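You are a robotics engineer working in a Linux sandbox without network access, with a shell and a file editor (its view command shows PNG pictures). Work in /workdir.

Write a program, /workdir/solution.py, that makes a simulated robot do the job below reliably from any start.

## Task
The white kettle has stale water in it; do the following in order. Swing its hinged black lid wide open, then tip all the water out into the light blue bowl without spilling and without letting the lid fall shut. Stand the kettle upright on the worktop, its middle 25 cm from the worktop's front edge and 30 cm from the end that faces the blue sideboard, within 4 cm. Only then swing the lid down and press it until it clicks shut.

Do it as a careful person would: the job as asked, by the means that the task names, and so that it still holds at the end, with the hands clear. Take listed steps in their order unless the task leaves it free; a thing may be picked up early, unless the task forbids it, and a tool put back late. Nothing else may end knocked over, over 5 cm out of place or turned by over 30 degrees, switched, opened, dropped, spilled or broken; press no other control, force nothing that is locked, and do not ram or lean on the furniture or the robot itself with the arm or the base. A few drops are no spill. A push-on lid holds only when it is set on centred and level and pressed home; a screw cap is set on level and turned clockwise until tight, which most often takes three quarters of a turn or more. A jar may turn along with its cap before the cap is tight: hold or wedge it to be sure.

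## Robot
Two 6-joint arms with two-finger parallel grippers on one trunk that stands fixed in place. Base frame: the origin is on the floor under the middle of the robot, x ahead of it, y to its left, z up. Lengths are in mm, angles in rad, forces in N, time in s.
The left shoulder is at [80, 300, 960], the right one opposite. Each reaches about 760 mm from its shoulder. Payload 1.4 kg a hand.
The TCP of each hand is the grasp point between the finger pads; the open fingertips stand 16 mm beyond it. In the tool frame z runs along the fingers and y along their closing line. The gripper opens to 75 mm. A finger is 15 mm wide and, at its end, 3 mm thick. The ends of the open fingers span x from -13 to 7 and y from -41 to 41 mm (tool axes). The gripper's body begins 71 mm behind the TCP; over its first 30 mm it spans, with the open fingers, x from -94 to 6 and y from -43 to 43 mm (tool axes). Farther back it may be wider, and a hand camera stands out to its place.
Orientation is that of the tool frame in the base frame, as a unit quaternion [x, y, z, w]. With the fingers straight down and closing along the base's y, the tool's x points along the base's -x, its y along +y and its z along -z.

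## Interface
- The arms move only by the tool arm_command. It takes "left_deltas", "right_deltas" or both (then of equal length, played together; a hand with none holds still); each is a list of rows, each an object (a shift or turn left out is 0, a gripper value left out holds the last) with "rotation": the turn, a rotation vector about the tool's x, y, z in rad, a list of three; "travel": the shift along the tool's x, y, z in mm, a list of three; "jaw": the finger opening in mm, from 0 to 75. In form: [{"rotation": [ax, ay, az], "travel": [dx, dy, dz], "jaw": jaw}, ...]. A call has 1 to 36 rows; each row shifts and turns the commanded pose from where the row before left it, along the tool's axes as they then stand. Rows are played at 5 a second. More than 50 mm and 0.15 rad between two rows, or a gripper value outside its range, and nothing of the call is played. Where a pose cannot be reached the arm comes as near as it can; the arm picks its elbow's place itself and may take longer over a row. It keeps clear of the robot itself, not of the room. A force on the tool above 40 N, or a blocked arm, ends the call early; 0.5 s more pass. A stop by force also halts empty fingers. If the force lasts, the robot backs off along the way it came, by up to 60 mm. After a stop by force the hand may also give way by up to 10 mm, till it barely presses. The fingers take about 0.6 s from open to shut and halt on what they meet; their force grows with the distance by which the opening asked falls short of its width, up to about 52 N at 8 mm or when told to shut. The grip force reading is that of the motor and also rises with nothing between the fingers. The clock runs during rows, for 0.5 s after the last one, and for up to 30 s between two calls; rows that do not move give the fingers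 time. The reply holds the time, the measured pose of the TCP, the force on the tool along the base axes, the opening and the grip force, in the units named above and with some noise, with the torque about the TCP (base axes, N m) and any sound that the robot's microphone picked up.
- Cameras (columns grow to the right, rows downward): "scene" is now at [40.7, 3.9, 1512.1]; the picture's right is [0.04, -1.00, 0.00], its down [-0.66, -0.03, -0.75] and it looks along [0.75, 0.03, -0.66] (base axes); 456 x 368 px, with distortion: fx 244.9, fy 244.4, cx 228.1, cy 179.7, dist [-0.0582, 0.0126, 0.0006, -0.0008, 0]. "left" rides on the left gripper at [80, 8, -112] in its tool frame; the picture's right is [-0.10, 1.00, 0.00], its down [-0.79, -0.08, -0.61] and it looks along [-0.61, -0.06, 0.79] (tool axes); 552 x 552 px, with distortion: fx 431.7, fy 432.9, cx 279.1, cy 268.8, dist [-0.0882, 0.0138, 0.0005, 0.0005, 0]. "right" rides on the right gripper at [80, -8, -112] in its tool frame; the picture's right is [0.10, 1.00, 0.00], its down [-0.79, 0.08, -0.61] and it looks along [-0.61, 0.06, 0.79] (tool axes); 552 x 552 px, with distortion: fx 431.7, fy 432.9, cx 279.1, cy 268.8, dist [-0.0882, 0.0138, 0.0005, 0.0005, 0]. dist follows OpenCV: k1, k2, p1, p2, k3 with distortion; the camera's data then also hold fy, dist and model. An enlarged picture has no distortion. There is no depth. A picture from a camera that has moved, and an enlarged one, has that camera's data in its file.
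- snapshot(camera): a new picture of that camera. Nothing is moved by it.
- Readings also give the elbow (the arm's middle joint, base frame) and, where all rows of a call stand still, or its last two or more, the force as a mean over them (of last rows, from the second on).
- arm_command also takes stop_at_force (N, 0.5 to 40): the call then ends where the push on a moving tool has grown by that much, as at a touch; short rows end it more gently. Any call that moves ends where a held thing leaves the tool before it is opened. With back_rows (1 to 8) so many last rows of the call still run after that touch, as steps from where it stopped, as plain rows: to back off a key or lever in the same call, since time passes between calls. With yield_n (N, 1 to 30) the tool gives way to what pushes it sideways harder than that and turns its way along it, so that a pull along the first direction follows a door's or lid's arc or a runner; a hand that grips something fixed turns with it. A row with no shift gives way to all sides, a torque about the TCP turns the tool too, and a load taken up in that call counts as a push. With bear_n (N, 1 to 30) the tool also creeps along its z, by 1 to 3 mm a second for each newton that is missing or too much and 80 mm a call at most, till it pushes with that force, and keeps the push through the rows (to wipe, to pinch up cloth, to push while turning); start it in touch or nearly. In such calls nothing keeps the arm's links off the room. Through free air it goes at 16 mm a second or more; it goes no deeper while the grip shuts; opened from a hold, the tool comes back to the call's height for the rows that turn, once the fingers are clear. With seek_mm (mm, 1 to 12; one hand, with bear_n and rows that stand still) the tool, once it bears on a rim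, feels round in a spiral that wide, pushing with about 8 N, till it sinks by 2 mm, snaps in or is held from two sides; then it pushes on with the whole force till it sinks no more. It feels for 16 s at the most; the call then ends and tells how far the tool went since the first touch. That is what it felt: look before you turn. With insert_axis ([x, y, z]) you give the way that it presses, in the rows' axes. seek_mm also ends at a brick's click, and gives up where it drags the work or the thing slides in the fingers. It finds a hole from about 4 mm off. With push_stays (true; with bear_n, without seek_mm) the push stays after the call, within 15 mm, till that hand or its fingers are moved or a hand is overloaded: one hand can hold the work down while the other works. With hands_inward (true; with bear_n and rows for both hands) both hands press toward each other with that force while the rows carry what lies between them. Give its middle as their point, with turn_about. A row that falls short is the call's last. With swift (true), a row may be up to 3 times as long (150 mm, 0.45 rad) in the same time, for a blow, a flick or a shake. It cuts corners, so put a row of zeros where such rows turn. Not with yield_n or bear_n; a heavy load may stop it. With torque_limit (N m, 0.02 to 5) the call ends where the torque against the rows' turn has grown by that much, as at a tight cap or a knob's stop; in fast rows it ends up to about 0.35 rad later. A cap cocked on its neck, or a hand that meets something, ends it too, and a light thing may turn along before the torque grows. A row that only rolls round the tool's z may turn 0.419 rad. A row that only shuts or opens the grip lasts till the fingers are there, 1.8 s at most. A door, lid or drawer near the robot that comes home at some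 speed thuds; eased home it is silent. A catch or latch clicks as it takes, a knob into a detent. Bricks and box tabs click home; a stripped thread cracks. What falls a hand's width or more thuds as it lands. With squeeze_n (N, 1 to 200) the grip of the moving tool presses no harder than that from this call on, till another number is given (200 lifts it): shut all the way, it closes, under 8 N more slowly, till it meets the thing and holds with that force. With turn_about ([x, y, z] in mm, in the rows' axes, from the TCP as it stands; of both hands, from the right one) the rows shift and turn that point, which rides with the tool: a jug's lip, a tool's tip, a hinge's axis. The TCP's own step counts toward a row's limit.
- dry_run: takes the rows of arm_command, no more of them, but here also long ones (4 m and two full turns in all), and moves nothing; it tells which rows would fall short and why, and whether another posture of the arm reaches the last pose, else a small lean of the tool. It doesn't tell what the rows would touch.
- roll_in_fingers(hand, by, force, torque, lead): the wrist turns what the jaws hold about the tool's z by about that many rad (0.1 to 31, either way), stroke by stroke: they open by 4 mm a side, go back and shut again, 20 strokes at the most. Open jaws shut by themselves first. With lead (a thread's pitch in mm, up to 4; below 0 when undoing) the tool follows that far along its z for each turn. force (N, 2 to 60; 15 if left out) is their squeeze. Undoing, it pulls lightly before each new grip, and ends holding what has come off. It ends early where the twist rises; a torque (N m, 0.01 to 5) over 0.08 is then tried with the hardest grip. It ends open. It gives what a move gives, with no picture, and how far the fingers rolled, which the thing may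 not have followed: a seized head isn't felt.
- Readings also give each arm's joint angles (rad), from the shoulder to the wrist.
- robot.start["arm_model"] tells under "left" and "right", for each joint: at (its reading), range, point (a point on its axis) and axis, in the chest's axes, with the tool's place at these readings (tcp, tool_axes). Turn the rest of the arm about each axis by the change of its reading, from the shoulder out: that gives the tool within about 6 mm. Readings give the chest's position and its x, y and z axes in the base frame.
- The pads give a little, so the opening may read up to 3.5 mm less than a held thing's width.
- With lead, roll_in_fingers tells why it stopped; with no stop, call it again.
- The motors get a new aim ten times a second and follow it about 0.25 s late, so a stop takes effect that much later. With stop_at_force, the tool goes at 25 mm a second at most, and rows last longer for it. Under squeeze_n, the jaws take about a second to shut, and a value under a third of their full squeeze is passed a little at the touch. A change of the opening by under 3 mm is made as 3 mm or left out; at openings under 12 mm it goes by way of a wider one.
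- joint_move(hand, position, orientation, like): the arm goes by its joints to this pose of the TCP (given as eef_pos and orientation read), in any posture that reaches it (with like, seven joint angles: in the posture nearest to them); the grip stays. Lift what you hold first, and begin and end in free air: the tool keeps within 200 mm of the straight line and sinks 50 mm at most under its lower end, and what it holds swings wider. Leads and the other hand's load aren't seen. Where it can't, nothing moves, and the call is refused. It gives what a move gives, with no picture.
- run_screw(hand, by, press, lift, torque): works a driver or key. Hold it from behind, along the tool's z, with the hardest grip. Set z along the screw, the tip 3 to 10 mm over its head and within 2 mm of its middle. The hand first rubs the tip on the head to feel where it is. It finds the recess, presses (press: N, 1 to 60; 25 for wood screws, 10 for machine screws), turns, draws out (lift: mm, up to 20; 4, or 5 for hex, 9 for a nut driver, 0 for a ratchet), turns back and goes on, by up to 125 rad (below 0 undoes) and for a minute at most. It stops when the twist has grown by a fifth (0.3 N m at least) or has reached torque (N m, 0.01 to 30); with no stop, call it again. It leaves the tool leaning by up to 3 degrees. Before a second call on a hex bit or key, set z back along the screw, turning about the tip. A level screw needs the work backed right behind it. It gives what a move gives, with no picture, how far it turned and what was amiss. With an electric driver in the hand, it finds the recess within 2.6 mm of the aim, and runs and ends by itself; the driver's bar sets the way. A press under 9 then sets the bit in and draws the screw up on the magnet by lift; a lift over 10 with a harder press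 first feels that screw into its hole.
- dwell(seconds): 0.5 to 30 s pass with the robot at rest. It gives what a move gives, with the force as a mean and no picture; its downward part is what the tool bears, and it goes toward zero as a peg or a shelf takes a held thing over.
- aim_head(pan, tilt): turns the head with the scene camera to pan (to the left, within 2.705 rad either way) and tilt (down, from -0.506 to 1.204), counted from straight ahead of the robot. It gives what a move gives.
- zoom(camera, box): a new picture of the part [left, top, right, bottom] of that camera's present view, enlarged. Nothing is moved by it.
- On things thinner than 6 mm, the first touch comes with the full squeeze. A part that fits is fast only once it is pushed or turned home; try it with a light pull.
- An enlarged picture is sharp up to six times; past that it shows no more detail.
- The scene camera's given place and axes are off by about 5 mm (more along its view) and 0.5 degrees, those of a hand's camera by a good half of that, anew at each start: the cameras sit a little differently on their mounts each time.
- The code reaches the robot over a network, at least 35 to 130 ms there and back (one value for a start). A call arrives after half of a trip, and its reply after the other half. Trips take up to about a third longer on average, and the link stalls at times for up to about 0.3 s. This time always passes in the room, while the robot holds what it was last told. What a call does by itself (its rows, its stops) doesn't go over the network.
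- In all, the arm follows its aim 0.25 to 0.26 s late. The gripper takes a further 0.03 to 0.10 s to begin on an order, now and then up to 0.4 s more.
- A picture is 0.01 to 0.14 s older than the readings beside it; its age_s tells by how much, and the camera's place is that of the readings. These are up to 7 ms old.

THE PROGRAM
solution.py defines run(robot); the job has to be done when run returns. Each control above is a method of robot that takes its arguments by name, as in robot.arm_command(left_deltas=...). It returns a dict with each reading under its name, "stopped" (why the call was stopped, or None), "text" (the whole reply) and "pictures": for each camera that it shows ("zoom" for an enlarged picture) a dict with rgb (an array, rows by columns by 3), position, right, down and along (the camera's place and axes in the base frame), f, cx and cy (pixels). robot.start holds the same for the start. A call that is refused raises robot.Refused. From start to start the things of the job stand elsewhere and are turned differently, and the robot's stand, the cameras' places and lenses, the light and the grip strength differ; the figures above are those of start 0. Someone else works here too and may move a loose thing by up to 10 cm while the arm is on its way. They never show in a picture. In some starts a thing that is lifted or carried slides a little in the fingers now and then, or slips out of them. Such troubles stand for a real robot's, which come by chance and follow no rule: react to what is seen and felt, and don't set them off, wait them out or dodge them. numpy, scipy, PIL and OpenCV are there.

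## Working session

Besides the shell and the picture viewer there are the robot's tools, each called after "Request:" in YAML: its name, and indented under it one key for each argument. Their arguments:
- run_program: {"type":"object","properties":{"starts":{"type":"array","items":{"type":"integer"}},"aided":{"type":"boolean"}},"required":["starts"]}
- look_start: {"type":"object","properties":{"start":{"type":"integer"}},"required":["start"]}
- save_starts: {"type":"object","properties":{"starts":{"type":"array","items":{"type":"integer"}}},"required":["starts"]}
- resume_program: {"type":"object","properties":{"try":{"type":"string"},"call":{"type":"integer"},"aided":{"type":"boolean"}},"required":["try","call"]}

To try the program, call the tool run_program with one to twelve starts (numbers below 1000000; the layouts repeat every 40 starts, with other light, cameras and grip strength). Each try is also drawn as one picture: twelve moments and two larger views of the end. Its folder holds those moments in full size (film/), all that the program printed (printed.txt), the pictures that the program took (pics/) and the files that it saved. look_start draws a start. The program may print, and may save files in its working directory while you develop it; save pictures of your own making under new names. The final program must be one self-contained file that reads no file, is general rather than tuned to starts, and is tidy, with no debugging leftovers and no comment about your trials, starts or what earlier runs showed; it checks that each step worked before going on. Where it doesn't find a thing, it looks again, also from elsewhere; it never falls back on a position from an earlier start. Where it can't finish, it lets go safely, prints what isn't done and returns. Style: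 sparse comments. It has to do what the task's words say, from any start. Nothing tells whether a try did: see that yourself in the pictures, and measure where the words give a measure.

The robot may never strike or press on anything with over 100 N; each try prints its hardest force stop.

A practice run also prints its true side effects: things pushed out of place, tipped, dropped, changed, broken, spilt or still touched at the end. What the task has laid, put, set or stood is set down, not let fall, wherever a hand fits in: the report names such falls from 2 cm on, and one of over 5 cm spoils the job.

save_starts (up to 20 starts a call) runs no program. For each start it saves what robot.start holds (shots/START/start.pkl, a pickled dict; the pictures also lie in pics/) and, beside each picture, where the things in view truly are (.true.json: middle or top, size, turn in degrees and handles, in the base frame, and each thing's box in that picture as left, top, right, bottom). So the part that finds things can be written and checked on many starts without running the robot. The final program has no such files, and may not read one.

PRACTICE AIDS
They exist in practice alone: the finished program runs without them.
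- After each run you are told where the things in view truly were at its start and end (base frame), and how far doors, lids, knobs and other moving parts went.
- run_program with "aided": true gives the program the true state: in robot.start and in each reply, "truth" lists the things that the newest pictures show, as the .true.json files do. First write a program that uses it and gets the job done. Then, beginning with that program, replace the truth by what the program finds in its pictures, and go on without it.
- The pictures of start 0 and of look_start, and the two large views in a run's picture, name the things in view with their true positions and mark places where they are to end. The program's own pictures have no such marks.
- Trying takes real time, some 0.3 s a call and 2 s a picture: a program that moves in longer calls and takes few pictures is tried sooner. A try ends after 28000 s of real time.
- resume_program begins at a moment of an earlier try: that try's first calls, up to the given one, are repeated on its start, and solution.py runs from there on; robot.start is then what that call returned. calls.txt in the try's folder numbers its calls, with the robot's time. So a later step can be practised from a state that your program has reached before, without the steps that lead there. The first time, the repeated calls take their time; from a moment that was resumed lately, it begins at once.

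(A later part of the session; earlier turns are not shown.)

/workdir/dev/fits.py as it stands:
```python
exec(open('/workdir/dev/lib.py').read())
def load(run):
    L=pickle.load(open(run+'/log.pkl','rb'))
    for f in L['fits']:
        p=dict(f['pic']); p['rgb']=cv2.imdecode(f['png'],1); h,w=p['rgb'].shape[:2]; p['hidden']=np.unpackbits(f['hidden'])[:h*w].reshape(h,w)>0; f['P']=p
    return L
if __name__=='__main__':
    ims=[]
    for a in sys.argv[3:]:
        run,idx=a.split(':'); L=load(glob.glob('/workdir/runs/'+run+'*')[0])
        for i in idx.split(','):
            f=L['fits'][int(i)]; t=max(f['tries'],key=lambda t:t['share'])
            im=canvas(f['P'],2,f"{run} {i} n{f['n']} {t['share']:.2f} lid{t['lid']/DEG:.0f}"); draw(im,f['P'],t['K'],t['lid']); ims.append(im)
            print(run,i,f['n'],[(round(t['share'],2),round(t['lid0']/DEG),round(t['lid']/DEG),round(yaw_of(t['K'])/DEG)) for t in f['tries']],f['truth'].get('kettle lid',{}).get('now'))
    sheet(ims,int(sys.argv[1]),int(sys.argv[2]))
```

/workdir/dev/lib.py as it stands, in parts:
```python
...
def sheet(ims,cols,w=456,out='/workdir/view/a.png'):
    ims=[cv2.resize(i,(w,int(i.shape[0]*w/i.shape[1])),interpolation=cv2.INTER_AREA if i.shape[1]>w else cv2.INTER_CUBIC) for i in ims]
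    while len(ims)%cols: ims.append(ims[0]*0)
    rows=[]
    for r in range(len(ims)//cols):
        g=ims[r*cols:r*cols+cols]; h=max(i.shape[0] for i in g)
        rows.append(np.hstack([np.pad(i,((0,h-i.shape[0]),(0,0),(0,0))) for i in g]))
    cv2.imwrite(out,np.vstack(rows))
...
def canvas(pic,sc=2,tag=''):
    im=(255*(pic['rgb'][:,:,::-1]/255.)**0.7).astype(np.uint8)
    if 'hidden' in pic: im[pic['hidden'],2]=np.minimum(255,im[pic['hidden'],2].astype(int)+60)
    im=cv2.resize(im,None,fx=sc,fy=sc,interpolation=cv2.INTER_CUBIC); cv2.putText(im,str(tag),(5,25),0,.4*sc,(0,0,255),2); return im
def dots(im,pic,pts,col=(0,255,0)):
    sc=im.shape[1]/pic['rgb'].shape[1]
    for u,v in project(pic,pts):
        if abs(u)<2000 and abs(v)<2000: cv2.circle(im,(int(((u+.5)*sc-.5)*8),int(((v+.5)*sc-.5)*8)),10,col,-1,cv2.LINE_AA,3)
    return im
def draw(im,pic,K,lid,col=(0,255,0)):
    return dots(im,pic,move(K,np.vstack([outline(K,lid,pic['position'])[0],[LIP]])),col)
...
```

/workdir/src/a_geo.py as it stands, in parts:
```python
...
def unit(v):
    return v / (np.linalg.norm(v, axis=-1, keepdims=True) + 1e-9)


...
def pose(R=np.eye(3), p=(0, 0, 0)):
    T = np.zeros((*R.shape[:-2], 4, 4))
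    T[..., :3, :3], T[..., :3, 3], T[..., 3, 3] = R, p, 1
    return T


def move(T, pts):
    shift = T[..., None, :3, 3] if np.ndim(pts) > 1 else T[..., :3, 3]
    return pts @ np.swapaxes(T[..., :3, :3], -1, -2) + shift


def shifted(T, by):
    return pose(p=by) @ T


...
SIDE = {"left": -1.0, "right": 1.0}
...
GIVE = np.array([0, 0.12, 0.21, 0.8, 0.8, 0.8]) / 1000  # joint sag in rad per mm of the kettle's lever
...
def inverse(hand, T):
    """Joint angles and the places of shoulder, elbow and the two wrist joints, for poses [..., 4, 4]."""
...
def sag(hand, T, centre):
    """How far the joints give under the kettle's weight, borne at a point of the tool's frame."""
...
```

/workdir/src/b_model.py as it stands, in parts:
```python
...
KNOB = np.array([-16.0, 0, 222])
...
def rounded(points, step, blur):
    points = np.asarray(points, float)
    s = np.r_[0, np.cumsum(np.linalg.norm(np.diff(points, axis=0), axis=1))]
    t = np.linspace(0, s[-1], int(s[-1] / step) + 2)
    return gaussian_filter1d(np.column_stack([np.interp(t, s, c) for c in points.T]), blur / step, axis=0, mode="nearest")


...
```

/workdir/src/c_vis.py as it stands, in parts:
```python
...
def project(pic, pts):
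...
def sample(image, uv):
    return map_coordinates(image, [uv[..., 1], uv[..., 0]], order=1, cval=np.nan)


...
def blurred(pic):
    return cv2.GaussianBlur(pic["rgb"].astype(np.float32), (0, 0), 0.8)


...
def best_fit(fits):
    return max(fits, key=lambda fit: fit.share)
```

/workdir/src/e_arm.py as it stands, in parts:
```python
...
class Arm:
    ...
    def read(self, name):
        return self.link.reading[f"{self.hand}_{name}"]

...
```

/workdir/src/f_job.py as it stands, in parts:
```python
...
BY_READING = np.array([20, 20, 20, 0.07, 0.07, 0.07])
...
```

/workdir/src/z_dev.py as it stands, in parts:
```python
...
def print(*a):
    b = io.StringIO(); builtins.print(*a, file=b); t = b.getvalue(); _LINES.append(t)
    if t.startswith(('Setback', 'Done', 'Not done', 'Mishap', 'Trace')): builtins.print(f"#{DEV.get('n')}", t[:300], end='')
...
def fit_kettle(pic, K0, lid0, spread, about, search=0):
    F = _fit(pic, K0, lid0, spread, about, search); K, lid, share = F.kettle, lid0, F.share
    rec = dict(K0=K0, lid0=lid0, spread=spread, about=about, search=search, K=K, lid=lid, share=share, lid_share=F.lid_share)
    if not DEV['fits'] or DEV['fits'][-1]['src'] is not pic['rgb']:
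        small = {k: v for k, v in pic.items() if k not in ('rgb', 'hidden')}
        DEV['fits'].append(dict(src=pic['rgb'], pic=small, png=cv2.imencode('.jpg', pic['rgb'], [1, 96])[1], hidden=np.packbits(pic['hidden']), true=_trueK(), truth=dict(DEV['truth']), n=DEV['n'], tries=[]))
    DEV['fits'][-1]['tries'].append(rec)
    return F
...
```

View /workdir/view/a.png

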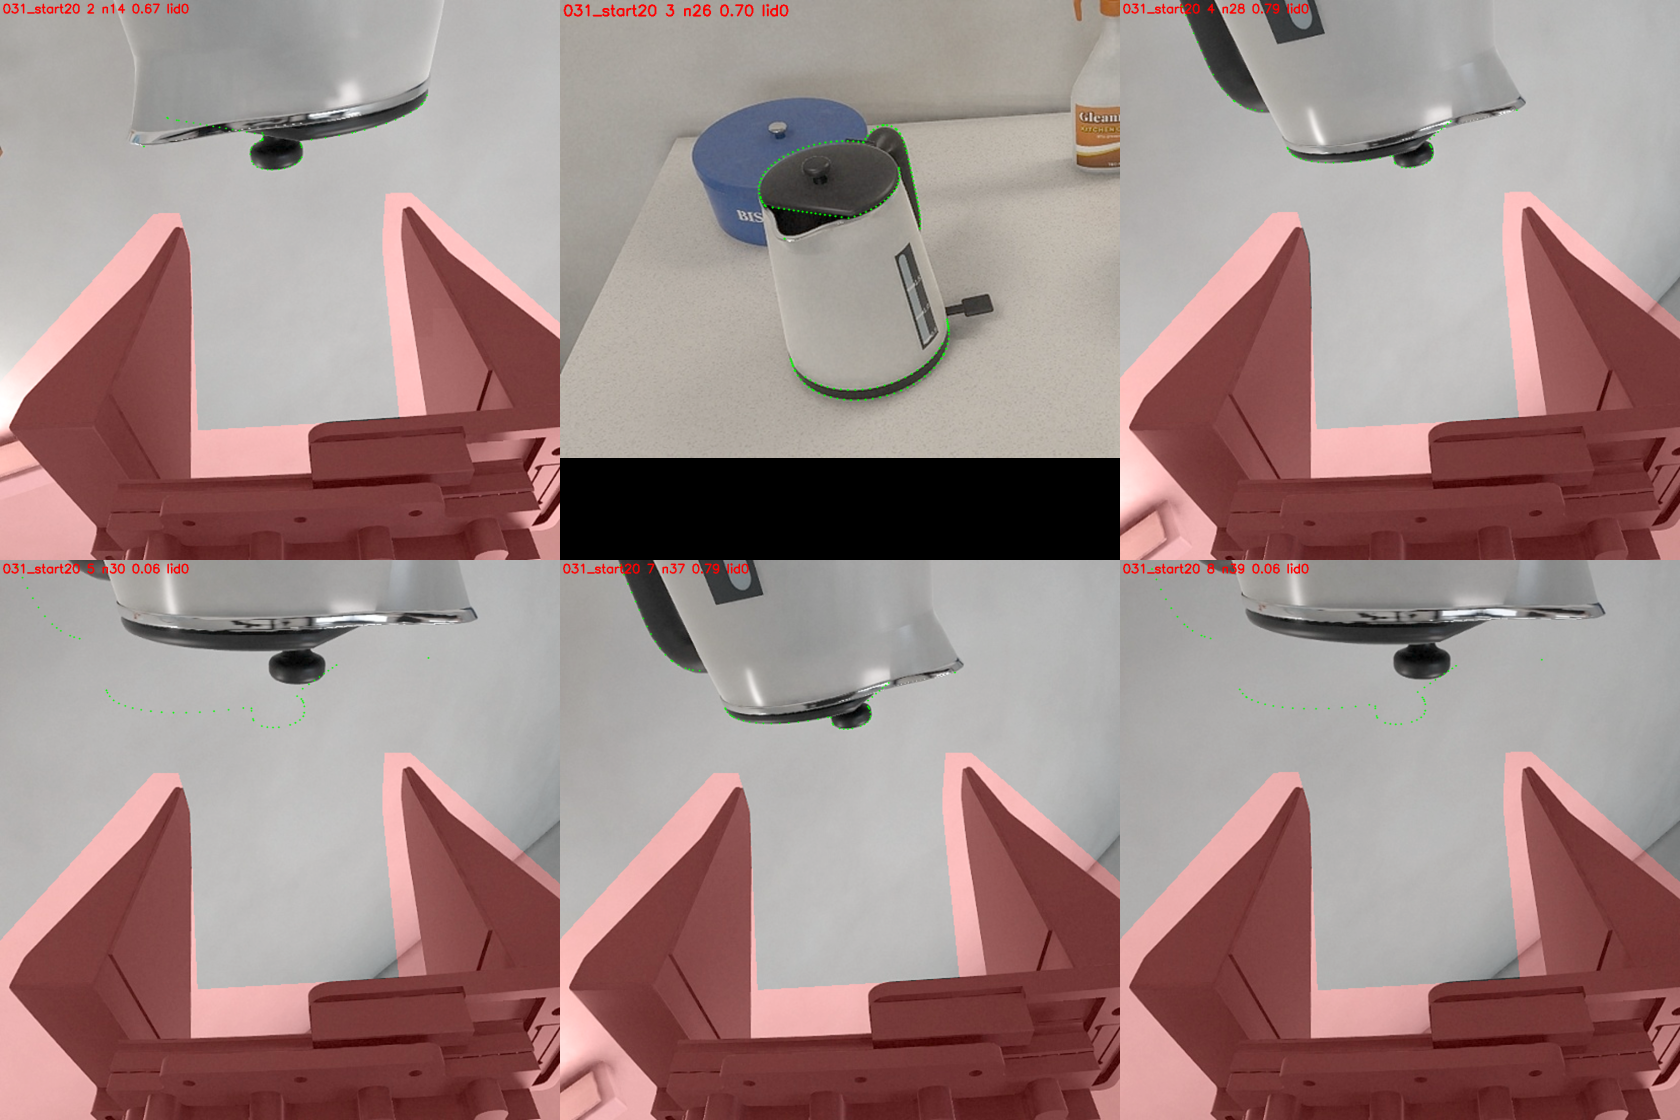

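```bash
cd /workdir; cat > /tmp/q1.py <<'E'
exec(open('/workdir/dev/fits.py').read().split("if __name__")[0])
import re
for run in sorted(glob.glob('/workdir/runs/03[01]*')+glob.glob('/workdir/runs/028*')):
    L=pickle.load(open(run+'/log.pkl','rb'))
    txt=open(run+('/dev.txt' if '031' in run else '/printed.txt')).read()
    nums=[int(m) for m in re.findall(r'^   #(\d+) ',txt,re.M)]
    for f in L['fits']:
        if f['pic']['f']>420 and f['pic']['f']<445 and f['pic'].get('dist') is not None and abs(f['pic']['cx']-276)<20:
            m=[m for n,m in zip(nums,L['moves']) if n<f['n']][-1]
            t=max(f['tries'],key=lambda t:t['share']); K=t['K']; T=f['true']
            q=inverse(m['h'],m['pose'])[0]
            e=move(K,KNOB)-move(T,KNOB); r=np.degrees(Rotation.from_matrix(K[:3,:3]@T[:3,:3].T).as_rotvec())
            s=sag(m['h'],m['pose'],np.array([-40,0,-110.]))/np.maximum(GIVE,1e-9)
            print(run[-11:],f['n'],m['h'][0],'far ' if t['search']>40 else 'near',f"{t['share']:.2f}",'q',q.round(2),'pitch %.2f'%q[1:4].sum(),'lever',s[3:].round(),'e',e.round(),r.round(1))
E
python3 /tmp/q1.py | awk 'NR<=400' | grep -E 'start20|start26|start16|start35' | cut -c1-190
```

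```text
031_start16 12 l far  0.73 q [ 0.64 -0.32  2.08  0.    2.22  0.11] pitch 1.76 lever [116.  -6.   0.] e [  0.   5. -18.] [3.3 2.9 1.7]
031_start16 14 l near 0.70 q [ 0.51 -0.09  1.93 -0.04  2.11  0.06] pitch 1.80 lever [118.  -6.   0.] e [ -1.   4. -17.] [3.7 3.2 1.8]
031_start16 28 r far  0.72 q [ 0.93  0.23  1.71 -0.32  2.03  0.02] pitch 1.62 lever [124.  -1.   0.] e [ 1. -8. -8.] [0.6 1.1 2.5]
031_start16 30 r near 0.70 q [ 0.84  0.42  1.45 -0.27  1.9   0.03] pitch 1.61 lever [127.  -1.  -0.] e [  4. -10.  -6.] [0.8 1.  2.5]
031_start16 43 l far  0.70 q [-0.32 -0.06  1.81  0.18  0.41 -0.33] pitch 1.94 lever [90. 18. -0.] e [ 11.  -5. -11.] [ 1.   1.1 -0.4]
031_start16 45 l near 0.75 q [-0.14  0.1   1.71  0.07  0.57 -0.26] pitch 1.88 lever [99. 14. -0.] e [13. -5. -9.] [ 1.2  1.1 -0.5]
031_start16 59 l far  0.85 q [-0.18 -0.43  2.29 -0.25  0.86 -0.03] pitch 1.61 lever [116.   2.  -0.] e [ 14.  -2. -17.] [ 2.1  2.  -1.5]
031_start16 61 l near 0.77 q [-0.03 -0.13  2.09 -0.27  0.98 -0.07] pitch 1.69 lever [120.   4.   0.] e [ 13.  -0. -13.] [ 2.3  1.7 -1.3]
031_start16 76 r far  0.73 q [1.19 0.56 1.24 0.81 2.81 0.94] pitch 2.61 lever [ 46. -45.   0.] e [  4. -11.   2.] [ 1.6 -0.5 -1. ]
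031_start16 78 r near 0.74 q [1.03 0.51 1.47 0.28 2.68 0.59] pitch 2.26 lever [ 76. -31.   0.] e [ 6. -9.  1.] [ 1.3 -0.7 -1.7]
031_start16 351 l far  0.72 q [ 0.87 -0.38  2.45 -0.18  2.09  0.23] pitch 1.89 lever [116.  -9.  -0.] e [13.  1. -8.] [ 4.   0.5 -0.4]
031_start16 353 l near 0.63 q [ 0.74 -0.07  2.31 -0.35  1.99  0.14] pitch 1.90 lever [117.  -7.  -0.] e [12.  1. -6.] [ 3.6  0.5 -0.1]
031_start16 414 l far  0.76 q [ 0.47 -0.08  2.01 -0.35  1.72 -1.43] pitch 1.58 lever [129.  -0.   4.] e [  5.   6. -14.] [3.1 1.1 0.9]
031_start16 416 l near 0.71 q [ 0.46  0.23  1.71 -0.33  1.75 -1.46] pitch 1.61 lever [129.  -1.   4.] e [  9.   6. -10.] [3.5 1.7 0.8]
031_start20 12 l far  0.71 q [ 0.79  0.35  1.52 -0.22  2.74  0.09] pitch 1.65 lever [96. -4. -0.] e [-7.  9. 17.] [-3.2 -0.7 -0.1]
031_start20 14 l near 0.67 q [ 0.65  0.4   1.38 -0.14  2.6   0.12] pitch 1.65 lever [103.  -4.  -0.] e [-8.  7. 17.] [-3.5 -0.9 -0.1]
031_start20 28 l far  0.79 q [0.77 0.63 1.03 0.33 3.04 0.42] pitch 1.98 lever [ 73. -22.  -0.] e [-7.  5. 21.] [-4.9 -3.2  0.1]
031_start20 30 l near 0.06 q [0.65 0.59 1.04 0.12 2.92 0.28] pitch 1.76 lever [ 85. -10.  -0.] e [-11.   1.  19.] [-4.9 -3.2  0.1]
031_start20 37 l far  0.79 q [0.77 0.62 1.03 0.33 3.04 0.43] pitch 1.98 lever [ 73. -22.  -0.] e [-7.  4. 22.] [-5.  -3.3  0.1]
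031_start20 39 l near 0.06 q [0.65 0.6  1.03 0.13 2.92 0.29] pitch 1.76 lever [ 85. -10.  -0.] e [-2.  8. 24.] [-5.  -3.3  0.1]
031_start20 46 l far  0.76 q [0.77 0.63 1.03 0.29 3.04 0.38] pitch 1.95 lever [ 74. -21.  -0.] e [-7.  4. 22.] [-5.  -3.2  0.1]
031_start20 48 l near 0.06 q [0.65 0.59 1.02 0.14 2.91 0.29] pitch 1.76 lever [ 86. -10.  -0.] e [-7.  4. 22.] [-4.9 -3.2  0.1]
031_start20 55 l far  0.79 q [0.77 0.63 1.04 0.3  3.05 0.42] pitch 1.97 lever [ 73. -22.  -0.] e [-7.  4. 22.] [-5.  -3.2  0.1]
031_start20 57 l near 0.06 q [0.66 0.6  1.04 0.13 2.92 0.29] pitch 1.76 lever [ 85. -11.  -0.] e [-3.  8. 24.] [-5.  -3.2  0.1]
031_start20 64 l far  0.78 q [0.77 0.63 1.01 0.38 3.04 0.45] pitch 2.02 lever [ 72. -24.  -0.] e [-6.  4. 21.] [-5.  -3.3  0.1]
031_start20 66 l near 0.06 q [0.65 0.6  1.06 0.1  2.91 0.27] pitch 1.76 lever [ 86. -10.  -0.] e [-2.  8. 24.] [-5.  -3.3  0.1]
031_start20 73 l far  0.77 q [0.77 0.61 1.06 0.3  3.04 0.41] pitch 1.96 lever [ 74. -21.  -0.] e [-7.  5. 20.] [-4.9 -3.1  0.1]
031_start20 75 l near 0.06 q [0.65 0.59 1.04 0.13 2.91 0.3 ] pitch 1.76 lever [ 86. -10.  -0.] e [-8.  5. 21.] [-4.9 -3.   0. ]
031_start20 82 l far  0.81 q [0.77 0.64 0.98 0.4  3.04 0.46] pitch 2.02 lever [ 72. -24.  -0.] e [-6.  3. 21.] [-4.9 -3.2  0. ]
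031_start20 84 l near 0.06 q [0.65 0.61 1.   0.16 2.92 0.29] pitch 1.77 lever [ 85. -11.  -0.] e [-12.  -0.  20.] [-4.9 -3.2  0. ]
031_start20 91 l far  0.78 q [0.77 0.63 1.05 0.31 3.04 0.42] pitch 1.98 lever [ 73. -22.  -0.] e [-8.  4. 21.] [-4.9 -3.1  0. ]
031_start20 93 l near 0.07 q [0.66 0.6  1.04 0.12 2.92 0.28] pitch 1.76 lever [ 85. -10.  -0.] e [-7.  4. 21.] [-4.9 -3.1 -0. ]
031_start26 12 l far  0.69 q [ 0.57 -0.29  2.06 -0.03  2.08  0.08] pitch 1.74 lever [121.  -5.   0.] e [14.  4. 19.] [-2.9 -1.3  1. ]
031_start26 14 l near 0.64 q [ 0.46 -0.1   1.89 -0.08  1.97  0.09] pitch 1.71 lever [124.  -3.  -0.] e [ 4.  0. 15.] [-1.6 -0.9  0.9]
031_start26 28 r far  0.73 q [ 0.85  0.21  1.73 -0.34  1.92  0.02] pitch 1.61 lever [127.  -1.  -0.] e [-3. -2.  9.] [3.1 0.5 1.8]
031_start26 30 r near 0.68 q [ 0.82  0.37  1.51 -0.3   1.85  0.04] pitch 1.58 lever [128.  -0.  -0.] e [-0. -4.  7.] [3.1 0.6 2.2]
031_start26 43 l far  0.82 q [-0.26  0.1   1.63  0.22  0.39 -0.36] pitch 1.96 lever [88. 20.  0.] e [ 15. -13.   5.] [0.8 0.6 0. ]
031_start26 45 l near 0.78 q [-0.08  0.18  1.56  0.14  0.55 -0.26] pitch 1.88 lever [98. 14. -0.] e [ 12. -15.   8.] [0.5 0.  0.2]
031_start26 59 l far  0.83 q [-0.04 -0.44  2.31 -0.26  1.01 -0.02] pitch 1.61 lever [121.   1.  -0.] e [15. -5. 17.] [-0.6 -0.3  1.4]
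031_start26 61 l near 0.78 q [ 0.1  -0.23  2.11 -0.27  1.16 -0.01] pitch 1.61 lever [125.   1.  -0.] e [12. -8. 17.] [-0.9 -0.5  1.2]
031_start26 74 l far  0.86 q [-0.06 -0.41  2.3  -0.28  0.98 -0.02] pitch 1.61 lever [120.   1.  -0.] e [16. -5. 17.] [-0.6 -0.4  0.8]
031_start26 76 l near 0.77 q [ 0.1  -0.2   2.09 -0.29  1.13 -0.01] pitch 1.60 lever [125.   1.  -0.] e [12. -8. 17.] [-0.9 -0.5  0.6]
031_start26 91 r far  0.71 q [1.16 0.53 1.28 0.8  2.82 0.95] pitch 2.62 lever [ 45. -45.   0.] e [ 2. -9. 16.] [ 3.8 -2.5 -1.3]
031_start26 93 r near 0.74 q [1.05 0.49 1.46 0.4  2.77 0.74] pitch 2.35 lever [ 67. -36.   0.] e [ 2. -9. 16.] [ 3.9 -2.4 -1.5]
031_start26 363 l far  0.70 q [ 0.93 -0.12  2.25 -0.23  2.16  0.26] pitch 1.90 lever [113. -10.  -0.] e [ 5. 10. 12.] [-2.6 -1.5 -0.9]
031_start26 365 l near 0.62 q [ 0.85  0.04  2.14 -0.34  2.08  0.24] pitch 1.84 lever [118.  -7.  -0.] e [ 3.  7. 11.] [-2.5 -1.5 -0.9]
031_start26 427 l far  0.75 q [ 0.43 -0.    1.94 -0.35  1.72 -1.43] pitch 1.59 lever [129.  -0.   4.] e [-5. -2.  8.] [-1.5 -0.7  3.5]
031_start26 429 l near 0.67 q [ 0.49  0.19  1.72 -0.36  1.82 -1.42] pitch 1.55 lever [127.   0.   4.] e [-7. -6.  6.] [-1.8 -0.7  3.6]
031_start35 12 l far  0.71 q [ 0.97  0.34  1.53 -0.2   2.82  0.11] pitch 1.67 lever [91. -5. -0.] e [-12.  -1.  12.] [-3.7 -0.1 -0.1]
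031_start35 14 l near 0.68 q [ 0.84  0.4   1.39 -0.11  2.69  0.16] pitch 1.67 lever [98. -5. -0.] e [-11.  -3.  15.] [-3.7 -0.3  0. ]
031_start35 29 l far  0.79 q [0.88 0.27 1.44 0.19 2.71 0.31] pitch 1.91 lever [ 92. -17.  -0.] e [-3. -2. 17.] [-3.  -0.8  0.2]
031_start35 31 l near 0.82 q [0.74 0.38 1.26 0.17 2.56 0.27] pitch 1.81 lever [102. -11.  -0.] e [-3. -3. 19.] [-3.2 -1.1  0.1]
031_start35 45 l far  0.85 q [ 0.17 -0.14  2.1  -0.35  1.15 -0.01] pitch 1.61 lever [125.   1.  -0.] e [-8. -5. 25.] [ 0.3 -3.5 -0.6]
031_start35 47 l near 0.75 q [ 0.25  0.04  1.88 -0.36  1.2  -0.03] pitch 1.56 lever [127.  -0.   0.] e [-7. -5. 23.] [ 0.1 -3.7 -0.7]
031_start35 61 r far  0.75 q [0.98 0.29 1.65 0.41 2.72 0.67] pitch 2.35 lever [ 69. -35.   0.] e [ 3. -5.  3.] [ 3.3 -1.1 -0.3]
031_start35 63 r near 0.74 q [0.84 0.38 1.66 0.14 2.62 0.54] pitch 2.17 lever [ 84. -27.   0.] e [ 5. -7.  3.] [ 2.8 -1.3 -0.6]
031_start35 343 l far  0.70 q [ 0.94  0.07  2.06 -0.21  2.2   0.28] pitch 1.91 lever [112. -11.  -0.] e [-14.   3.  19.] [-2.2 -1.8  0.5]
031_start35 345 l near 0.65 q [ 0.86  0.21  1.93 -0.3   2.13  0.25] pitch 1.84 lever [117.  -8.  -0.] e [-15.   3.  18.] [-2.1 -2.   0.7]
031_start35 405 l far  0.76 q [ 0.4   0.16  2.08 -0.86  1.51 -1.4 ] pitch 1.38 lever [128.   0.   4.] e [-18.   8.  23.] [-0.8 -3.3  2.2]
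031_start35 407 l near 0.71 q [ 0.43  0.31  1.83 -0.83  1.56 -1.43] pitch 1.30 lever [126.   1.   4.] e [-17.   8.  20.] [-0.8 -2.9  2.1]
```

```bash
cd /workdir; cat > /tmp/q2.py <<'E'
exec(open('/workdir/dev/fits.py').read().split("if __name__")[0])
import re
run='/workdir/runs/031_start20'; L=load(run)
txt=open(run+'/dev.txt').read(); nums=[int(m) for m in re.findall(r'^   #(\d+) ',txt,re.M)]
ims=[]
for i in (4,5,8):
    f=L['fits'][i]; P=f['P']; T=f['true']; m=[m for n,m in zip(nums,L['moves']) if n<f['n']][-1]
    knob=move(T,KNOB); ray=unit(knob-P['position'])
    for name,K0 in (('true',T),('prev',f['tries'][0]['K0'])):
        fit=best_fit(fit_kettle(P,shifted(K0,ray*off),0,BY_READING,knob,51) for off in (0,-14,14)); K=fit.kettle
        print(i,name,round(fit.share,2),(move(K,KNOB)-knob).round(),np.degrees(Rotation.from_matrix(K[:3,:3]@T[:3,:3].T).as_rotvec()).round(1))
    print('   pose',m['pose'][:3,3].round(),m['pose'][:3,2].round(2),'cam-in-tool',move(np.linalg.inv(m['pose']),np.array(P['position'])).round(1),(m['pose'][:3,:3].T@P['along']).round(3), P.get('age_s'))
    im=canvas(P,2,str(i)); draw(im,P,K,0); ims.append(im)
sheet(ims,3,600)
E
python3 /tmp/q2.py
```

```text
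4 true 0.82 [-6.  5. 22.] [-4.9 -3.3 -0. ]
4 prev 0.75 [-6.  5. 22.] [-4.8 -3.2 -0.2]
   pose [ 537.   63. 1134.] [ 0.76  0.65 -0.04] cam-in-tool [  79.3    8.  -111. ] [-0.611 -0.058  0.79 ] 0.02
5 true 0.85 [-14.   9.   1.] [-1.3  1.3  1.2]
5 prev 0.84 [-14.  10.   1.] [-1.4  1.2  1.4]
   pose [ 577.  106. 1158.] [ 0.77  0.64 -0.04] cam-in-tool [  79.9    7.6 -111.3] [-0.612 -0.056  0.789] 0.016
8 true 0.83 [-14.  10.   1.] [-1.3  1.3  1. ]
8 prev 0.82 [-14.  10.   1.] [-1.5  1.2  1.2]
   pose [ 578.  104. 1159.] [ 0.77  0.64 -0.04] cam-in-tool [  79.4    7.4 -111. ] [-0.611 -0.056  0.79 ] 0.034
```

View /workdir/view/a.png

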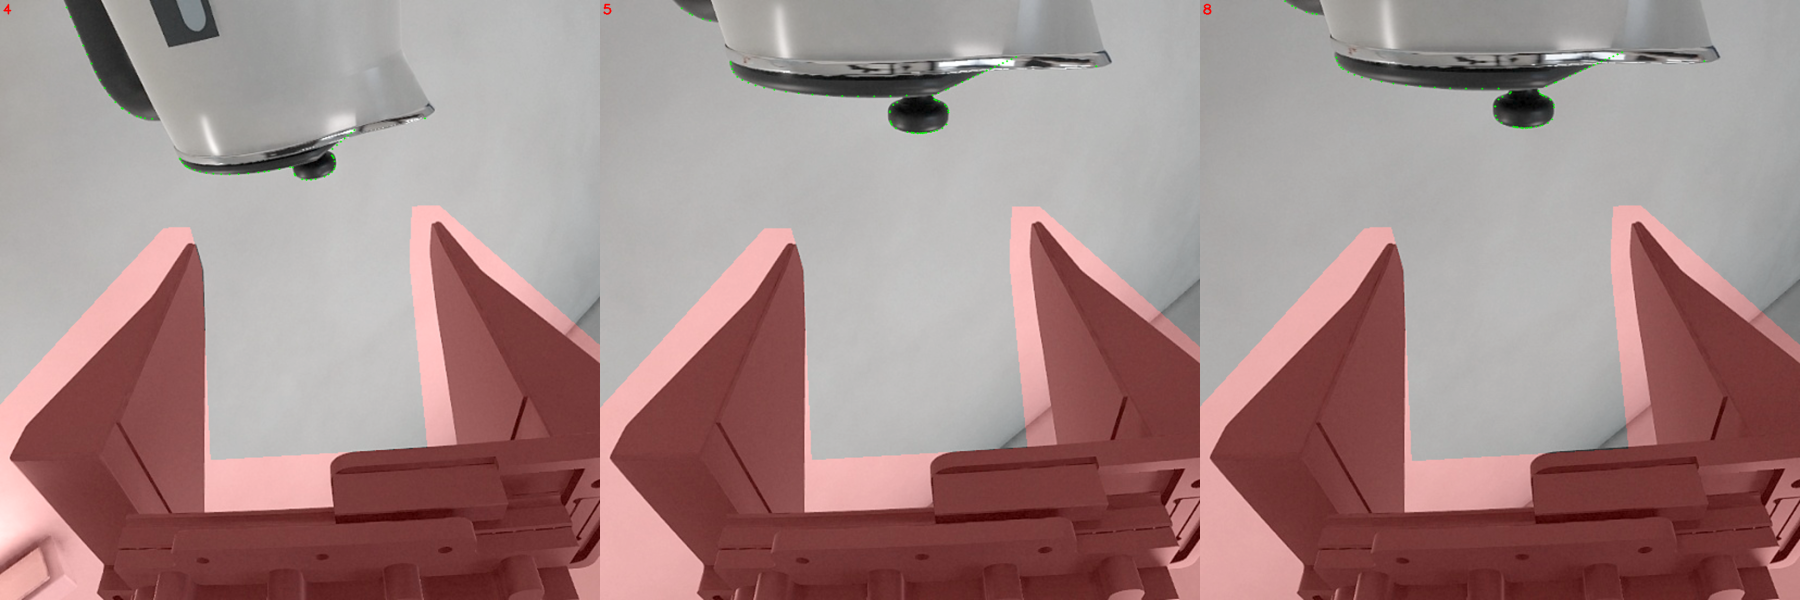

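```bash
cd /workdir; grep -n -A32 '^OPEN_LID' runs/031_start26/dev.txt | sed -n 1,42p | cut -c1-190; for d in runs/030_* ; do echo $d; grep -A7 -E '^(OPEN_LID|SHUT_LID|TWIST)' $d/printed.txt | grep -E ' 1r ' | cut -c1-100; done;  for d in runs/031_* ; do echo $d; grep -A7 -E '^(OPEN_LID|SHUT_LID|TWIST)' $d/dev.txt | grep -E ' 1r ' | cut -c1-100; done
```

```text
61:OPEN_LID 
62-   #58 t121 l 17r p[ 436  225 1133] e[-1  0  2][0 0 0] ld0.00 lag3 F[0 1 2] w74.5 g0
63-  sight shares [0.83, 0.83, 0.83] moved [ 1 -7 17][-1  0  1]
64-   #60 t125 l 4r p[ 488  189 1146] e[-2  3 -4][0 1 0] ld0.00 lag5 F[-4  1 -1] w74.5 g0
65-  sight shares [0.78, 0.75, 0.74] moved [-3 -3  0][0 0 0]
66-   #62 t127 l 4r p[ 519  164 1148] e[-2  2 -5][0 1 0] ld0.00 lag6 F[-6  2 -2] w46.5 g0
67-   #63 t129 l 7r p[ 559  140 1144] e[-1  1  1][0 0 0] ld0.00 lag5 F[-3  2 -1] w46.5 g0
68-   #64 t131 l 1r p[ 559  138 1146] e[-1 -1  4][ 0  0 -1] ld0.00 lag3 F[-4  1  1] w18.5 g26
69-   #65 t134 l 18r p[ 560  132 1158] e[ 17  21 -31][-25  15   0] ld0.00 lag45 F[ 0 -2  0] w0.0 g42 heard: click stopped in row 8 (left hand): the held thing left the tool; the commanded po
70-Setback: stopped in row 8 (left hand): the held thing left the tool; the commanded pose is now the measured one.
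71-   #66 t135 l 4r p[ 560  132 1158] e[0 0 0][0 0 0] ld0.00 lag0 F[-1  1  0] w0.0 g41
72-   #67 t136 l 1r p[ 560  132 1158] e[0 0 0][0 0 0] ld0.00 lag0 F[0 1 0] w46.5 g0
73-   #68 t139 l 9r p[ 438  203 1164] e[ 4 -1  3][ 0 -1  0] ld0.00 lag5 F[ 1 -2 -2] w46.5 g0
74-   #69 t143 l 17r p[ 273  554 1127] e[ 1  1 -3][ 0  0 -1] ld0.00 lag3 F[ 1  0 -1] w46.5 g0
75-   #70 t144 l 0r p[ 272  554 1126] e[ 0  1 -4][0 0 0] ld0.00 lag4 F[-1  0 -2] w46.5 g0
76-  find_bowl [ 608. -155.] score 0.52 [594.0, -155.0, 951.0]
77-LOOK K(553,140,0 y-121 t0) lid 0 shares [0.83, 0.82, 0.58] goal [692. 153.] off 158 ready 1.00 | true (539,138,0 y-121 t0) lid -0.0
78:OPEN_LID 
79-   #73 t150 l 17r p[ 442  229 1130] e[0 2 4][0 0 1] ld0.00 lag4 F[0 1 3] w74.5 g0
80-  sight shares [0.86, 0.85, 0.85] moved [ 1 -7 17][-1  0  1]
81-   #75 t154 l 4r p[ 494  188 1147] e[ 1  2 -1][0 0 0] ld0.00 lag2 F[-4  2 -2] w74.5 g0
82-  sight shares [0.77, 0.76, 0.76] moved [-4 -3  0][0 0 0]
83-   #77 t156 l 4r p[ 522  165 1152] e[-2  2 -1][0 0 0] ld0.00 lag3 F[0 2 1] w46.9 g0
84-   #78 t158 l 7r p[ 561  139 1137] e[-1 -1 -1][0 0 0] ld0.00 lag4 F[-3  2 -1] w46.9 g0
85-   #79 t160 l 1r p[ 562  137 1139] e[ 0 -3  1][0 0 0] ld0.00 lag2 F[-2  1  0] w20.6 g21
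86-   #80 t165 l 18r p[ 549  109 1181] e[ 2 -5 -5][-1  1 -1] ld0.00 lag6 F[-2  1 -1] w20.6 g27
87-   #81 t169 l 18r p[ 522   66 1191] e[ 4 -1 -8][-1  2  0] ld0.00 lag9 F[3 0 2] w20.6 g26
88-   #82 t170 l 4r p[ 522   67 1191] e[0 0 0][0 0 0] ld0.00 lag1 F[ 0  2 -2] w20.6 g26
89-   #83 t171 l 1r p[ 522   66 1191] e[0 0 0][0 0 0] ld0.00 lag1 F[ 0  1 -1] w47.6 g0
90-   #84 t174 l 9r p[ 397  137 1195] e[2 0 4][0 0 0] ld0.00 lag4 F[ 2 -1  2] w47.6 g0
91-   #85 t179 l 26r p[ 273  552 1126] e[ 1 -1 -4][0 0 0] ld0.00 lag4 F[ 2 -1 -1] w47.6 g0
92-   #86 t180 l 0r p[ 273  552 1127] e[ 1 -1 -3][0 0 0] ld0.00 lag3 F[ 0 -3 -3] w47.6 g0
93-  find_bowl [ 607. -155.] score 0.52 [594.0, -155.0, 951.0]
94-LOOK K(569,138,0 y-125 t0) lid 82 shares [0.78, 0.78, 0.76] goal [692. 153.] off 144 ready 1.32 | true (553,136,0 y-125 t0) lid 81.9
95-POUR 
96-TAKE_UP 
97-   #89 t189 r 28r p[ 354   70 1046] e[ 0 -2  1][0 0 0] ld0.00 lag2 F[ 1 -6 -2] w74.9 g0
98-   #90 t190 r 4r p[ 381   66 1033] e[-2  2 -3][-1  0  0] ld0.00 lag4 F[0 9 2] w74.9 g0
99-  sight shares [0.71, 0.71, 0.71] moved [-14 -11  16][ 4 -2 -1]
100-   #92 t195 r 4r p[ 427   52 1020] e[-1  3 -3][-1  0  0] ld0.00 lag4 F[2 5 1] w74.9 g0
101-  sight shares [0.74, 0.74, 0.74] moved [ 0 -1  0][0 0 0]
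102-   #94 t197 r 4r p[ 462   40 1019] e[-2 -1  7][ 1 -1  0] ld0.00 lag7 F[-2 -1  0] w46.9 g0
runs/030_start0
   #33 t67 l 1r p[ 560  258 1145] e[0 2 2][0 0 0] ld0.00 lag4 F[-4  1  0] w21.4 g22
   #389 t406 l 1r p[ 643  108 1199] e[0 0 0][0 0 0] ld0.00 lag5 F[-3  2  0] w22.4 g24
runs/030_start1
   #16 t31 l 1r p[ 592  280 1134] e[0 3 3][0 0 1] ld0.00 lag5 F[-3  1  0] w22.0 g56
   #31 t65 l 1r p[ 549  246 1135] e[1 1 3][0 0 1] ld0.00 lag3 F[-2  0  1] w21.7 g21
   #383 t414 l 1r p[ 652  102 1190] e[1 1 3][ 0 -1  0] ld0.00 lag6 F[-4  2 -1] w22.4 g22
runs/030_start10
   #94 t109 l 1r p[ 710   83 1118] e[1 0 1][0 0 0] ld0.00 lag5 F[-6  2 -1] w21.8 g23
   #531 t512 l 1r p[ 724   96 1176] e[-1 -2  3][0 0 0] ld0.00 lag8 F[-4  1  0] w22.4 g23
runs/030_start3
   #50 t108 l 1r p[ 604  164 1122] e[-1 -2 -1][ 0  0 -1] ld0.00 lag4 F[-3  1  0] w22.4 g22
   #403 t434 l 1r p[ 723  146 1183] e[-1 -2  1][0 0 0] ld0.00 lag6 F[-6  2  0] w23.0 g23
runs/031_start16
   #33 t65 r 1r p[ 584  161 1122] e[-2  3  2][0 0 1] ld0.00 lag9 F[-3 -3  0] w22.7 g50
   #48 t97 l 1r p[ 584  166 1118] e[0 0 0][0 0 0] ld0.00 lag4 F[-8  1  0] w21.6 g50
   #64 t129 l 1r p[ 579  178 1114] e[-1 -2 -1][0 1 0] ld0.00 lag3 F[-3  1  0] w22.3 g22
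   #419 t472 l 1r p[ 680   94 1175] e[-1  0  1][0 0 0] ld0.00 lag5 F[-6  4  0] w22.7 g22
runs/031_start20
runs/031_start25
   #16 t31 l 1r p[ 717  162 1133] e[ 0 -1  2][0 0 0] ld0.00 lag7 F[10  1  5] w22.0 g59
   #32 t66 l 1r p[ 684  149 1138] e[0 0 3][0 0 0] ld0.00 lag6 F[-1  1  0] w21.6 g23
   #389 t399 l 1r p[ 702  145 1194] e[-1  0  1][0 0 0] ld0.00 lag7 F[-6  2  0] w23.0 g20
runs/031_start26
   #33 t66 r 1r p[ 580  149 1134] e[-2  1  2][0 0 1] ld0.00 lag7 F[-5 -5 -1] w22.0 g54
   #48 t98 l 1r p[ 586  131 1137] e[-1 -1  2][-1  0  0] ld0.00 lag4 F[-5  1  1] w20.6 g54
   #64 t131 l 1r p[ 559  138 1146] e[-1 -1  4][ 0  0 -1] ld0.00 lag3 F[-4  1  1] w18.5 g26
   #79 t160 l 1r p[ 562  137 1139] e[ 0 -3  1][0 0 0] ld0.00 lag2 F[-2  1  0] w20.6 g21
   #432 t500 l 1r p[ 663   89 1192] e[-1 -3  1][0 0 0] ld0.00 lag5 F[-6  2  0] w20.3 g27
runs/031_start35
   #50 t107 l 1r p[ 616   65 1146] e[1 0 0][0 0 0] ld0.00 lag4 F[-3  1  1] w22.1 g22
   #410 t441 l 1r p[ 675   61 1205] e[-1 -1  3][0 0 0] ld0.00 lag7 F[-3  1  0] w22.8 g21
runs/031_start7
   #16 t29 l 1r p[ 589  245 1116] e[1 5 2][0 0 0] ld0.00 lag4 F[-4  2 -1] w22.9 g59
   #31 t60 l 1r p[ 581  207 1115] e[1 3 0][0 0 1] ld0.00 lag5 F[-3  1  0] w22.7 g21
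   #395 t401 l 1r p[ 671  101 1174] e[0 1 5][ 0 -1  0] ld0.00 lag8 F[-3  1  0] w23.0 g21
```

```bash
cd /workdir; cat > /tmp/q3.py <<'E'
exec(open('/workdir/dev/fits.py').read().split("if __name__")[0])
import re
ims=[]
for run in sorted(glob.glob('/workdir/runs/03[01]*')):
    L=load(run)
    txt=open(run+('/dev.txt' if '031' in run else '/printed.txt')).read()
    nums=[int(m) for m in re.findall(r'^   #(\d+) ',txt,re.M)]
    for f in L['fits']:
        if f['P']['rgb'].shape[0]==552:
            m=[m for n,m in zip(nums,L['moves']) if n<f['n']][-1]
            if m['h']!='left': continue
            P=f['P']; im=cv2.resize(P['rgb'],None,fx=4,fy=4,interpolation=cv2.INTER_CUBIC)[...,::-1].copy()
            for s in (1,-1):
                pts=np.array([[x,s*37.5,z] for x,z in ((7,16),(7,0),(7,-20),(7,-40),(-7,16),(0,16))])
                for u,v in project(P,move(m['pose'],pts))*4+1.5: cv2.circle(im,(int(u),int(v)),4,(0,0,255),-1)
            im=np.hstack([im[4*190:4*310,4*140:4*220],im[4*170:4*290,4*360:4*440]]).copy()
            cv2.putText(im,run[-11:],(5,25),0,.8,(0,0,255),2); ims.append(im); break
sheet(ims,4,440)
E
python3 /tmp/q3.py
```

```text
(no output)
```

View /workdir/view/a.png

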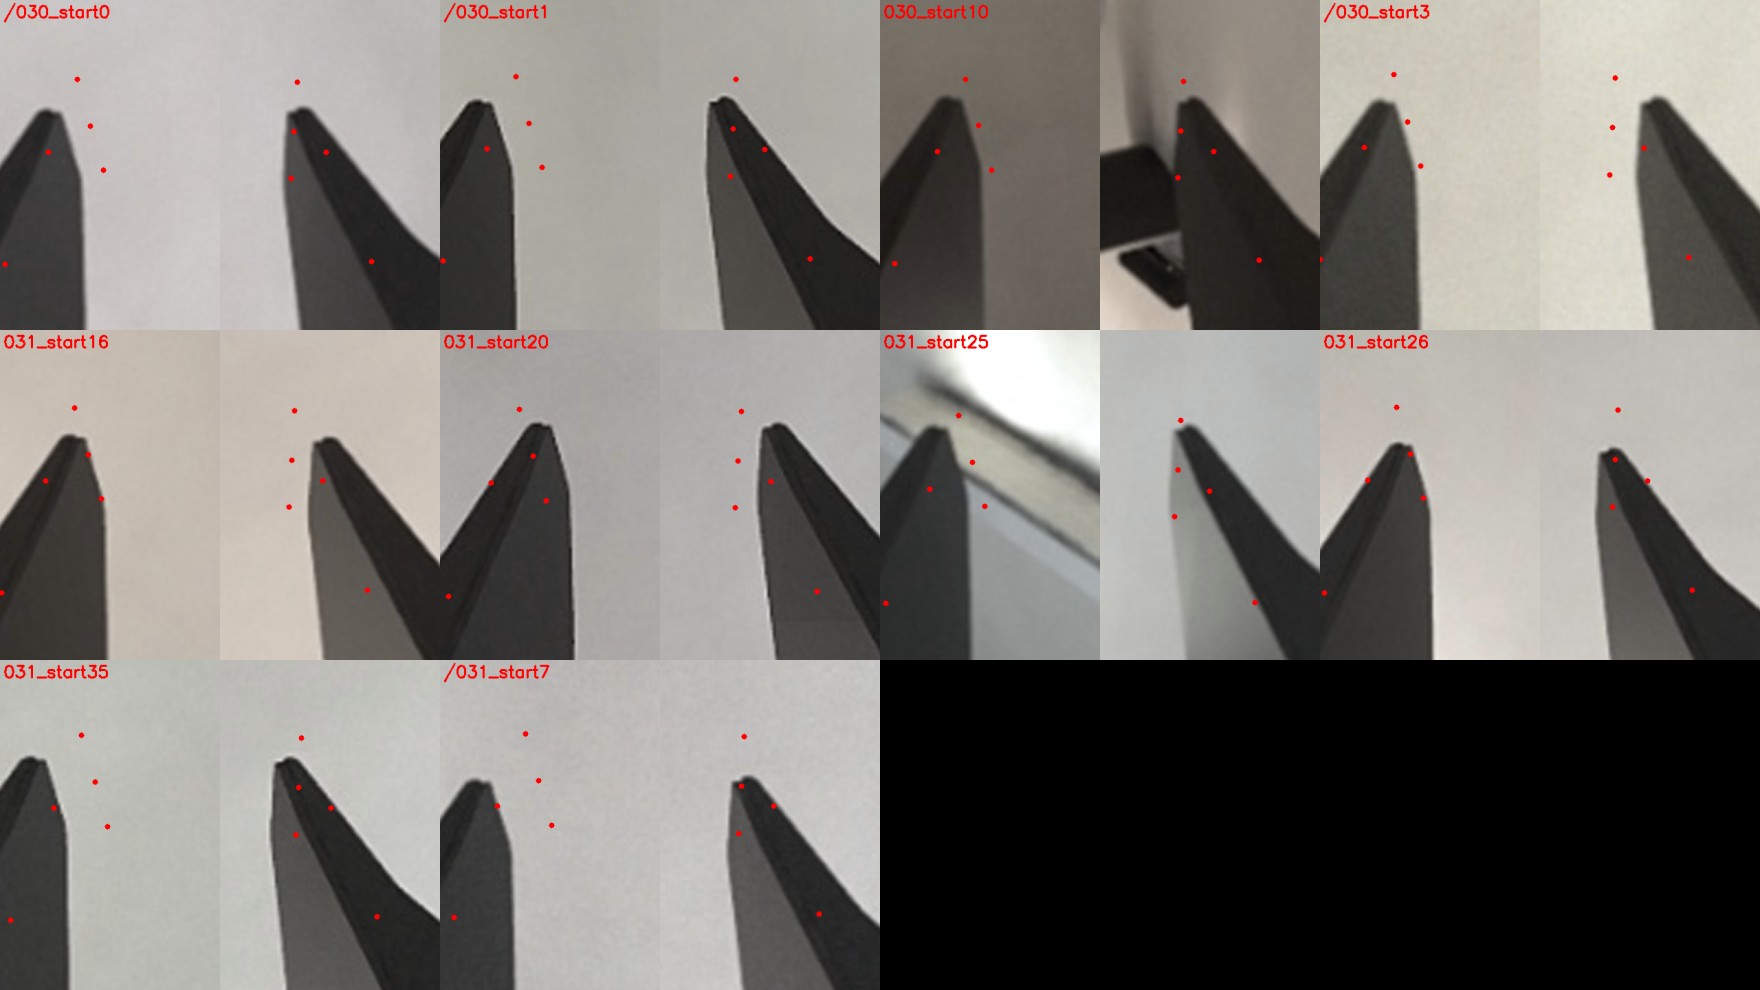

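```bash
cd /workdir; cat dev/lib.py; cat > /tmp/q4.py <<'E'
exec(open('/workdir/dev/fits.py').read().split("if __name__")[0])
import re
S=[]
for run in sorted(glob.glob('/workdir/runs/03[01]*')+glob.glob('/workdir/runs/02[58]*')):
    L=load(run)
    txt=open(run+('/dev.txt' if '031' in run else '/printed.txt')).read()
    rows=re.findall(r'^   #(\d+) .* w([0-9.]+) g',txt,re.M)
    for f in L['fits']:
        if f['P']['rgb'].shape[0]==552:
            m,w=[(m,float(w)) for (n,w),m in zip(rows,L['moves']) if int(n)<f['n']][-1]
            P=dict(f['P']); P.pop('hidden'); S.append((run.split('start')[1],m['h'],P,m['pose'],w))
for d in sorted(glob.glob('/workdir/shots/*/start.pkl')):
    st=pickle.load(open(d,'rb'))
    for h in SIDE:
        T=pose(Rotation.from_quat(st[h+'_orientation']).as_matrix(),st[h+'_eef_pos'])
        S.append(('s'+d.split('/')[-2],h,st['pictures'][h],T,st[h+'_gripper_width']))
pickle.dump(S,open('/tmp/fing.pkl','wb')); print(len(S))
E
python3 /tmp/q4.py
```

```text
import pickle,sys,json,glob,os
for f in sorted(glob.glob('/workdir/src/[a-y]_*.py')): exec(compile(open(f).read(),f,'exec'))
np.set_printoptions(precision=3,suppress=True,linewidth=200)
def sheet(ims,cols,w=456,out='/workdir/view/a.png'):
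    ims=[cv2.resize(i,(w,int(i.shape[0]*w/i.shape[1])),interpolation=cv2.INTER_AREA if i.shape[1]>w else cv2.INTER_CUBIC) for i in ims]
    while len(ims)%cols: ims.append(ims[0]*0)
    rows=[]
    for r in range(len(ims)//cols):
        g=ims[r*cols:r*cols+cols]; h=max(i.shape[0] for i in g)
        rows.append(np.hstack([np.pad(i,((0,h-i.shape[0]),(0,0),(0,0))) for i in g]))
    cv2.imwrite(out,np.vstack(rows))
def trueK(tr):
    tr=tr if isinstance(tr,dict) else {t['name']:t for t in tr}
    k=tr['kettle']; l=tr['kettle lid']
    if k['tilt']==0 and k['centre'][2]<1010:
        R=rot(Z,np.radians(k['yaw'])); c=(np.array(k['centre'])-28*R[:,0]+np.array(l['pivot'])-58*R[:,0])/2; c[2]=910
        return pose(R,c)
    A=np.array([[28,0,98.],[58,0,199],[58,100,199],[121.7,0,113]]); B=np.array([k['centre'],l['pivot'],np.array(l['pivot'])+100*unit(np.array(l['axis'])),k['handles'][0]],float)
    R=Rotation.align_vectors(B-B.mean(0),A-A.mean(0))[0].as_matrix()
    return pose(R,B.mean(0)-R@A.mean(0))
def canvas(pic,sc=2,tag=''):
    im=(255*(pic['rgb'][:,:,::-1]/255.)**0.7).astype(np.uint8)
    if 'hidden' in pic: im[pic['hidden'],2]=np.minimum(255,im[pic['hidden'],2].astype(int)+60)
    im=cv2.resize(im,None,fx=sc,fy=sc,interpolation=cv2.INTER_CUBIC); cv2.putText(im,str(tag),(5,25),0,.4*sc,(0,0,255),2); return im
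def dots(im,pic,pts,col=(0,255,0)):
    sc=im.shape[1]/pic['rgb'].shape[1]
    for u,v in project(pic,pts):
        if abs(u)<2000 and abs(v)<2000: cv2.circle(im,(int(((u+.5)*sc-.5)*8),int(((v+.5)*sc-.5)*8)),10,col,-1,cv2.LINE_AA,3)
    return im
def draw(im,pic,K,lid,col=(0,255,0)):
    return dots(im,pic,move(K,np.vstack([outline(K,lid,pic['position'])[0],[LIP]])),col)
def readT(r,h): return pose(Rotation.from_quat(r[h+'_orientation']).as_matrix(),r[h+'_eef_pos'])
def shots():
    for s in range(40):
        if not os.path.exists(f'/workdir/shots/{s}/start.pkl'): continue
        t=json.load(open(f'/workdir/shots/{s}/pics/000_scene.true.json'))
        if isinstance(t,dict): t=t.get('things',t)
        yield s,pickle.load(open(f'/workdir/shots/{s}/start.pkl','rb')),{x['name']:x for x in t}Traceback (most recent call last):
  File "/tmp/q4.py", line 10, in <module>
    m,w=[(m,float(w)) for (n,w),m in zip(rows,L['moves']) if int(n)<f['n']][-1]
        ~~~~~~~~~~~~~~~~~~~~~~~~~~~~~~~~~~~~~~~~~~~~~~~~~~~~~~~~~~~~~~~~~~~^^^^
IndexError: list index out of range
```

```bash
cd /workdir; sed -i "s#glob.glob('/workdir/runs/02\[58\]\*')#glob.glob('/workdir/runs/028*')#" /tmp/q4.py; python3 /tmp/q4.py; cat > /tmp/q5.py <<'E'
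exec(open('/workdir/dev/lib.py').read())
S=pickle.load(open('/tmp/fing.pkl','rb'))
def find_fingers(pic, tool, opening, FINGER):
    edge = rounded(FINGER, 1.5, 0.3) + opening / 2 * Y
    pts = move(tool, np.vstack([edge, (edge * [1, -1, 1])[::-1]]))
    n = unit(np.vstack([np.gradient(half, axis=0) for half in np.split(project(pic, pts), 2)])[:, ::-1] * [1, -1])
    image, off = blurred(pic).max(2), np.zeros(3)
    for step, band in ((2.0, 4), (0.7, 1.5), (0.25, 1)):
        offs = off + step * np.array(list(itertools.product(range(-5, 6), repeat=3)))
        uv = project(pic, pts - offs[:, None])
        outer, inner = sample(image, uv + SG*band * n), sample(image, uv - SG*band * n)
        scores = np.tanh((outer - inner) / 50).mean(1)
        off = offs[np.argmax(scores)]
    return off, scores.max(), pts, n
SG=-1
F0=np.array([[7,14,-18],[7,2.5,13.5],[7,0,13.5],[-8,0,16],[-30,0,-10]],float)
if __name__=='__main__':
  ims=[]
  for s,h,P,T,w in S[::14][:12]+S[-80::20]:
    off,sc,pts,n=find_fingers(P,T,w,F0); print(s,h,w,(T[:3,:3].T@off).round(1),round(sc,2))
    im=canvas(P,3,s+h); dots(im,P,pts-off); ims.append(im[3*170:3*360,3*90:3*500])
  sheet(ims,3,620)
E
python3 /tmp/q5.py
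```

```text
Traceback (most recent call last):
  File "/tmp/q4.py", line 10, in <module>
    m,w=[(m,float(w)) for (n,w),m in zip(rows,L['moves']) if int(n)<f['n']][-1]
        ~~~~~~~~~~~~~~~~~~~~~~~~~~~~~~~~~~~~~~~~~~~~~~~~~~~~~~~~~~~~~~~~~~~^^^^
IndexError: list index out of range
Traceback (most recent call last):
  File "/tmp/q5.py", line 2, in <module>
    S=pickle.load(open('/tmp/fing.pkl','rb'))
                  ~~~~^^^^^^^^^^^^^^^^^^^^^^
FileNotFoundError: [Errno 2] No such file or directory: '/tmp/fing.pkl'
```

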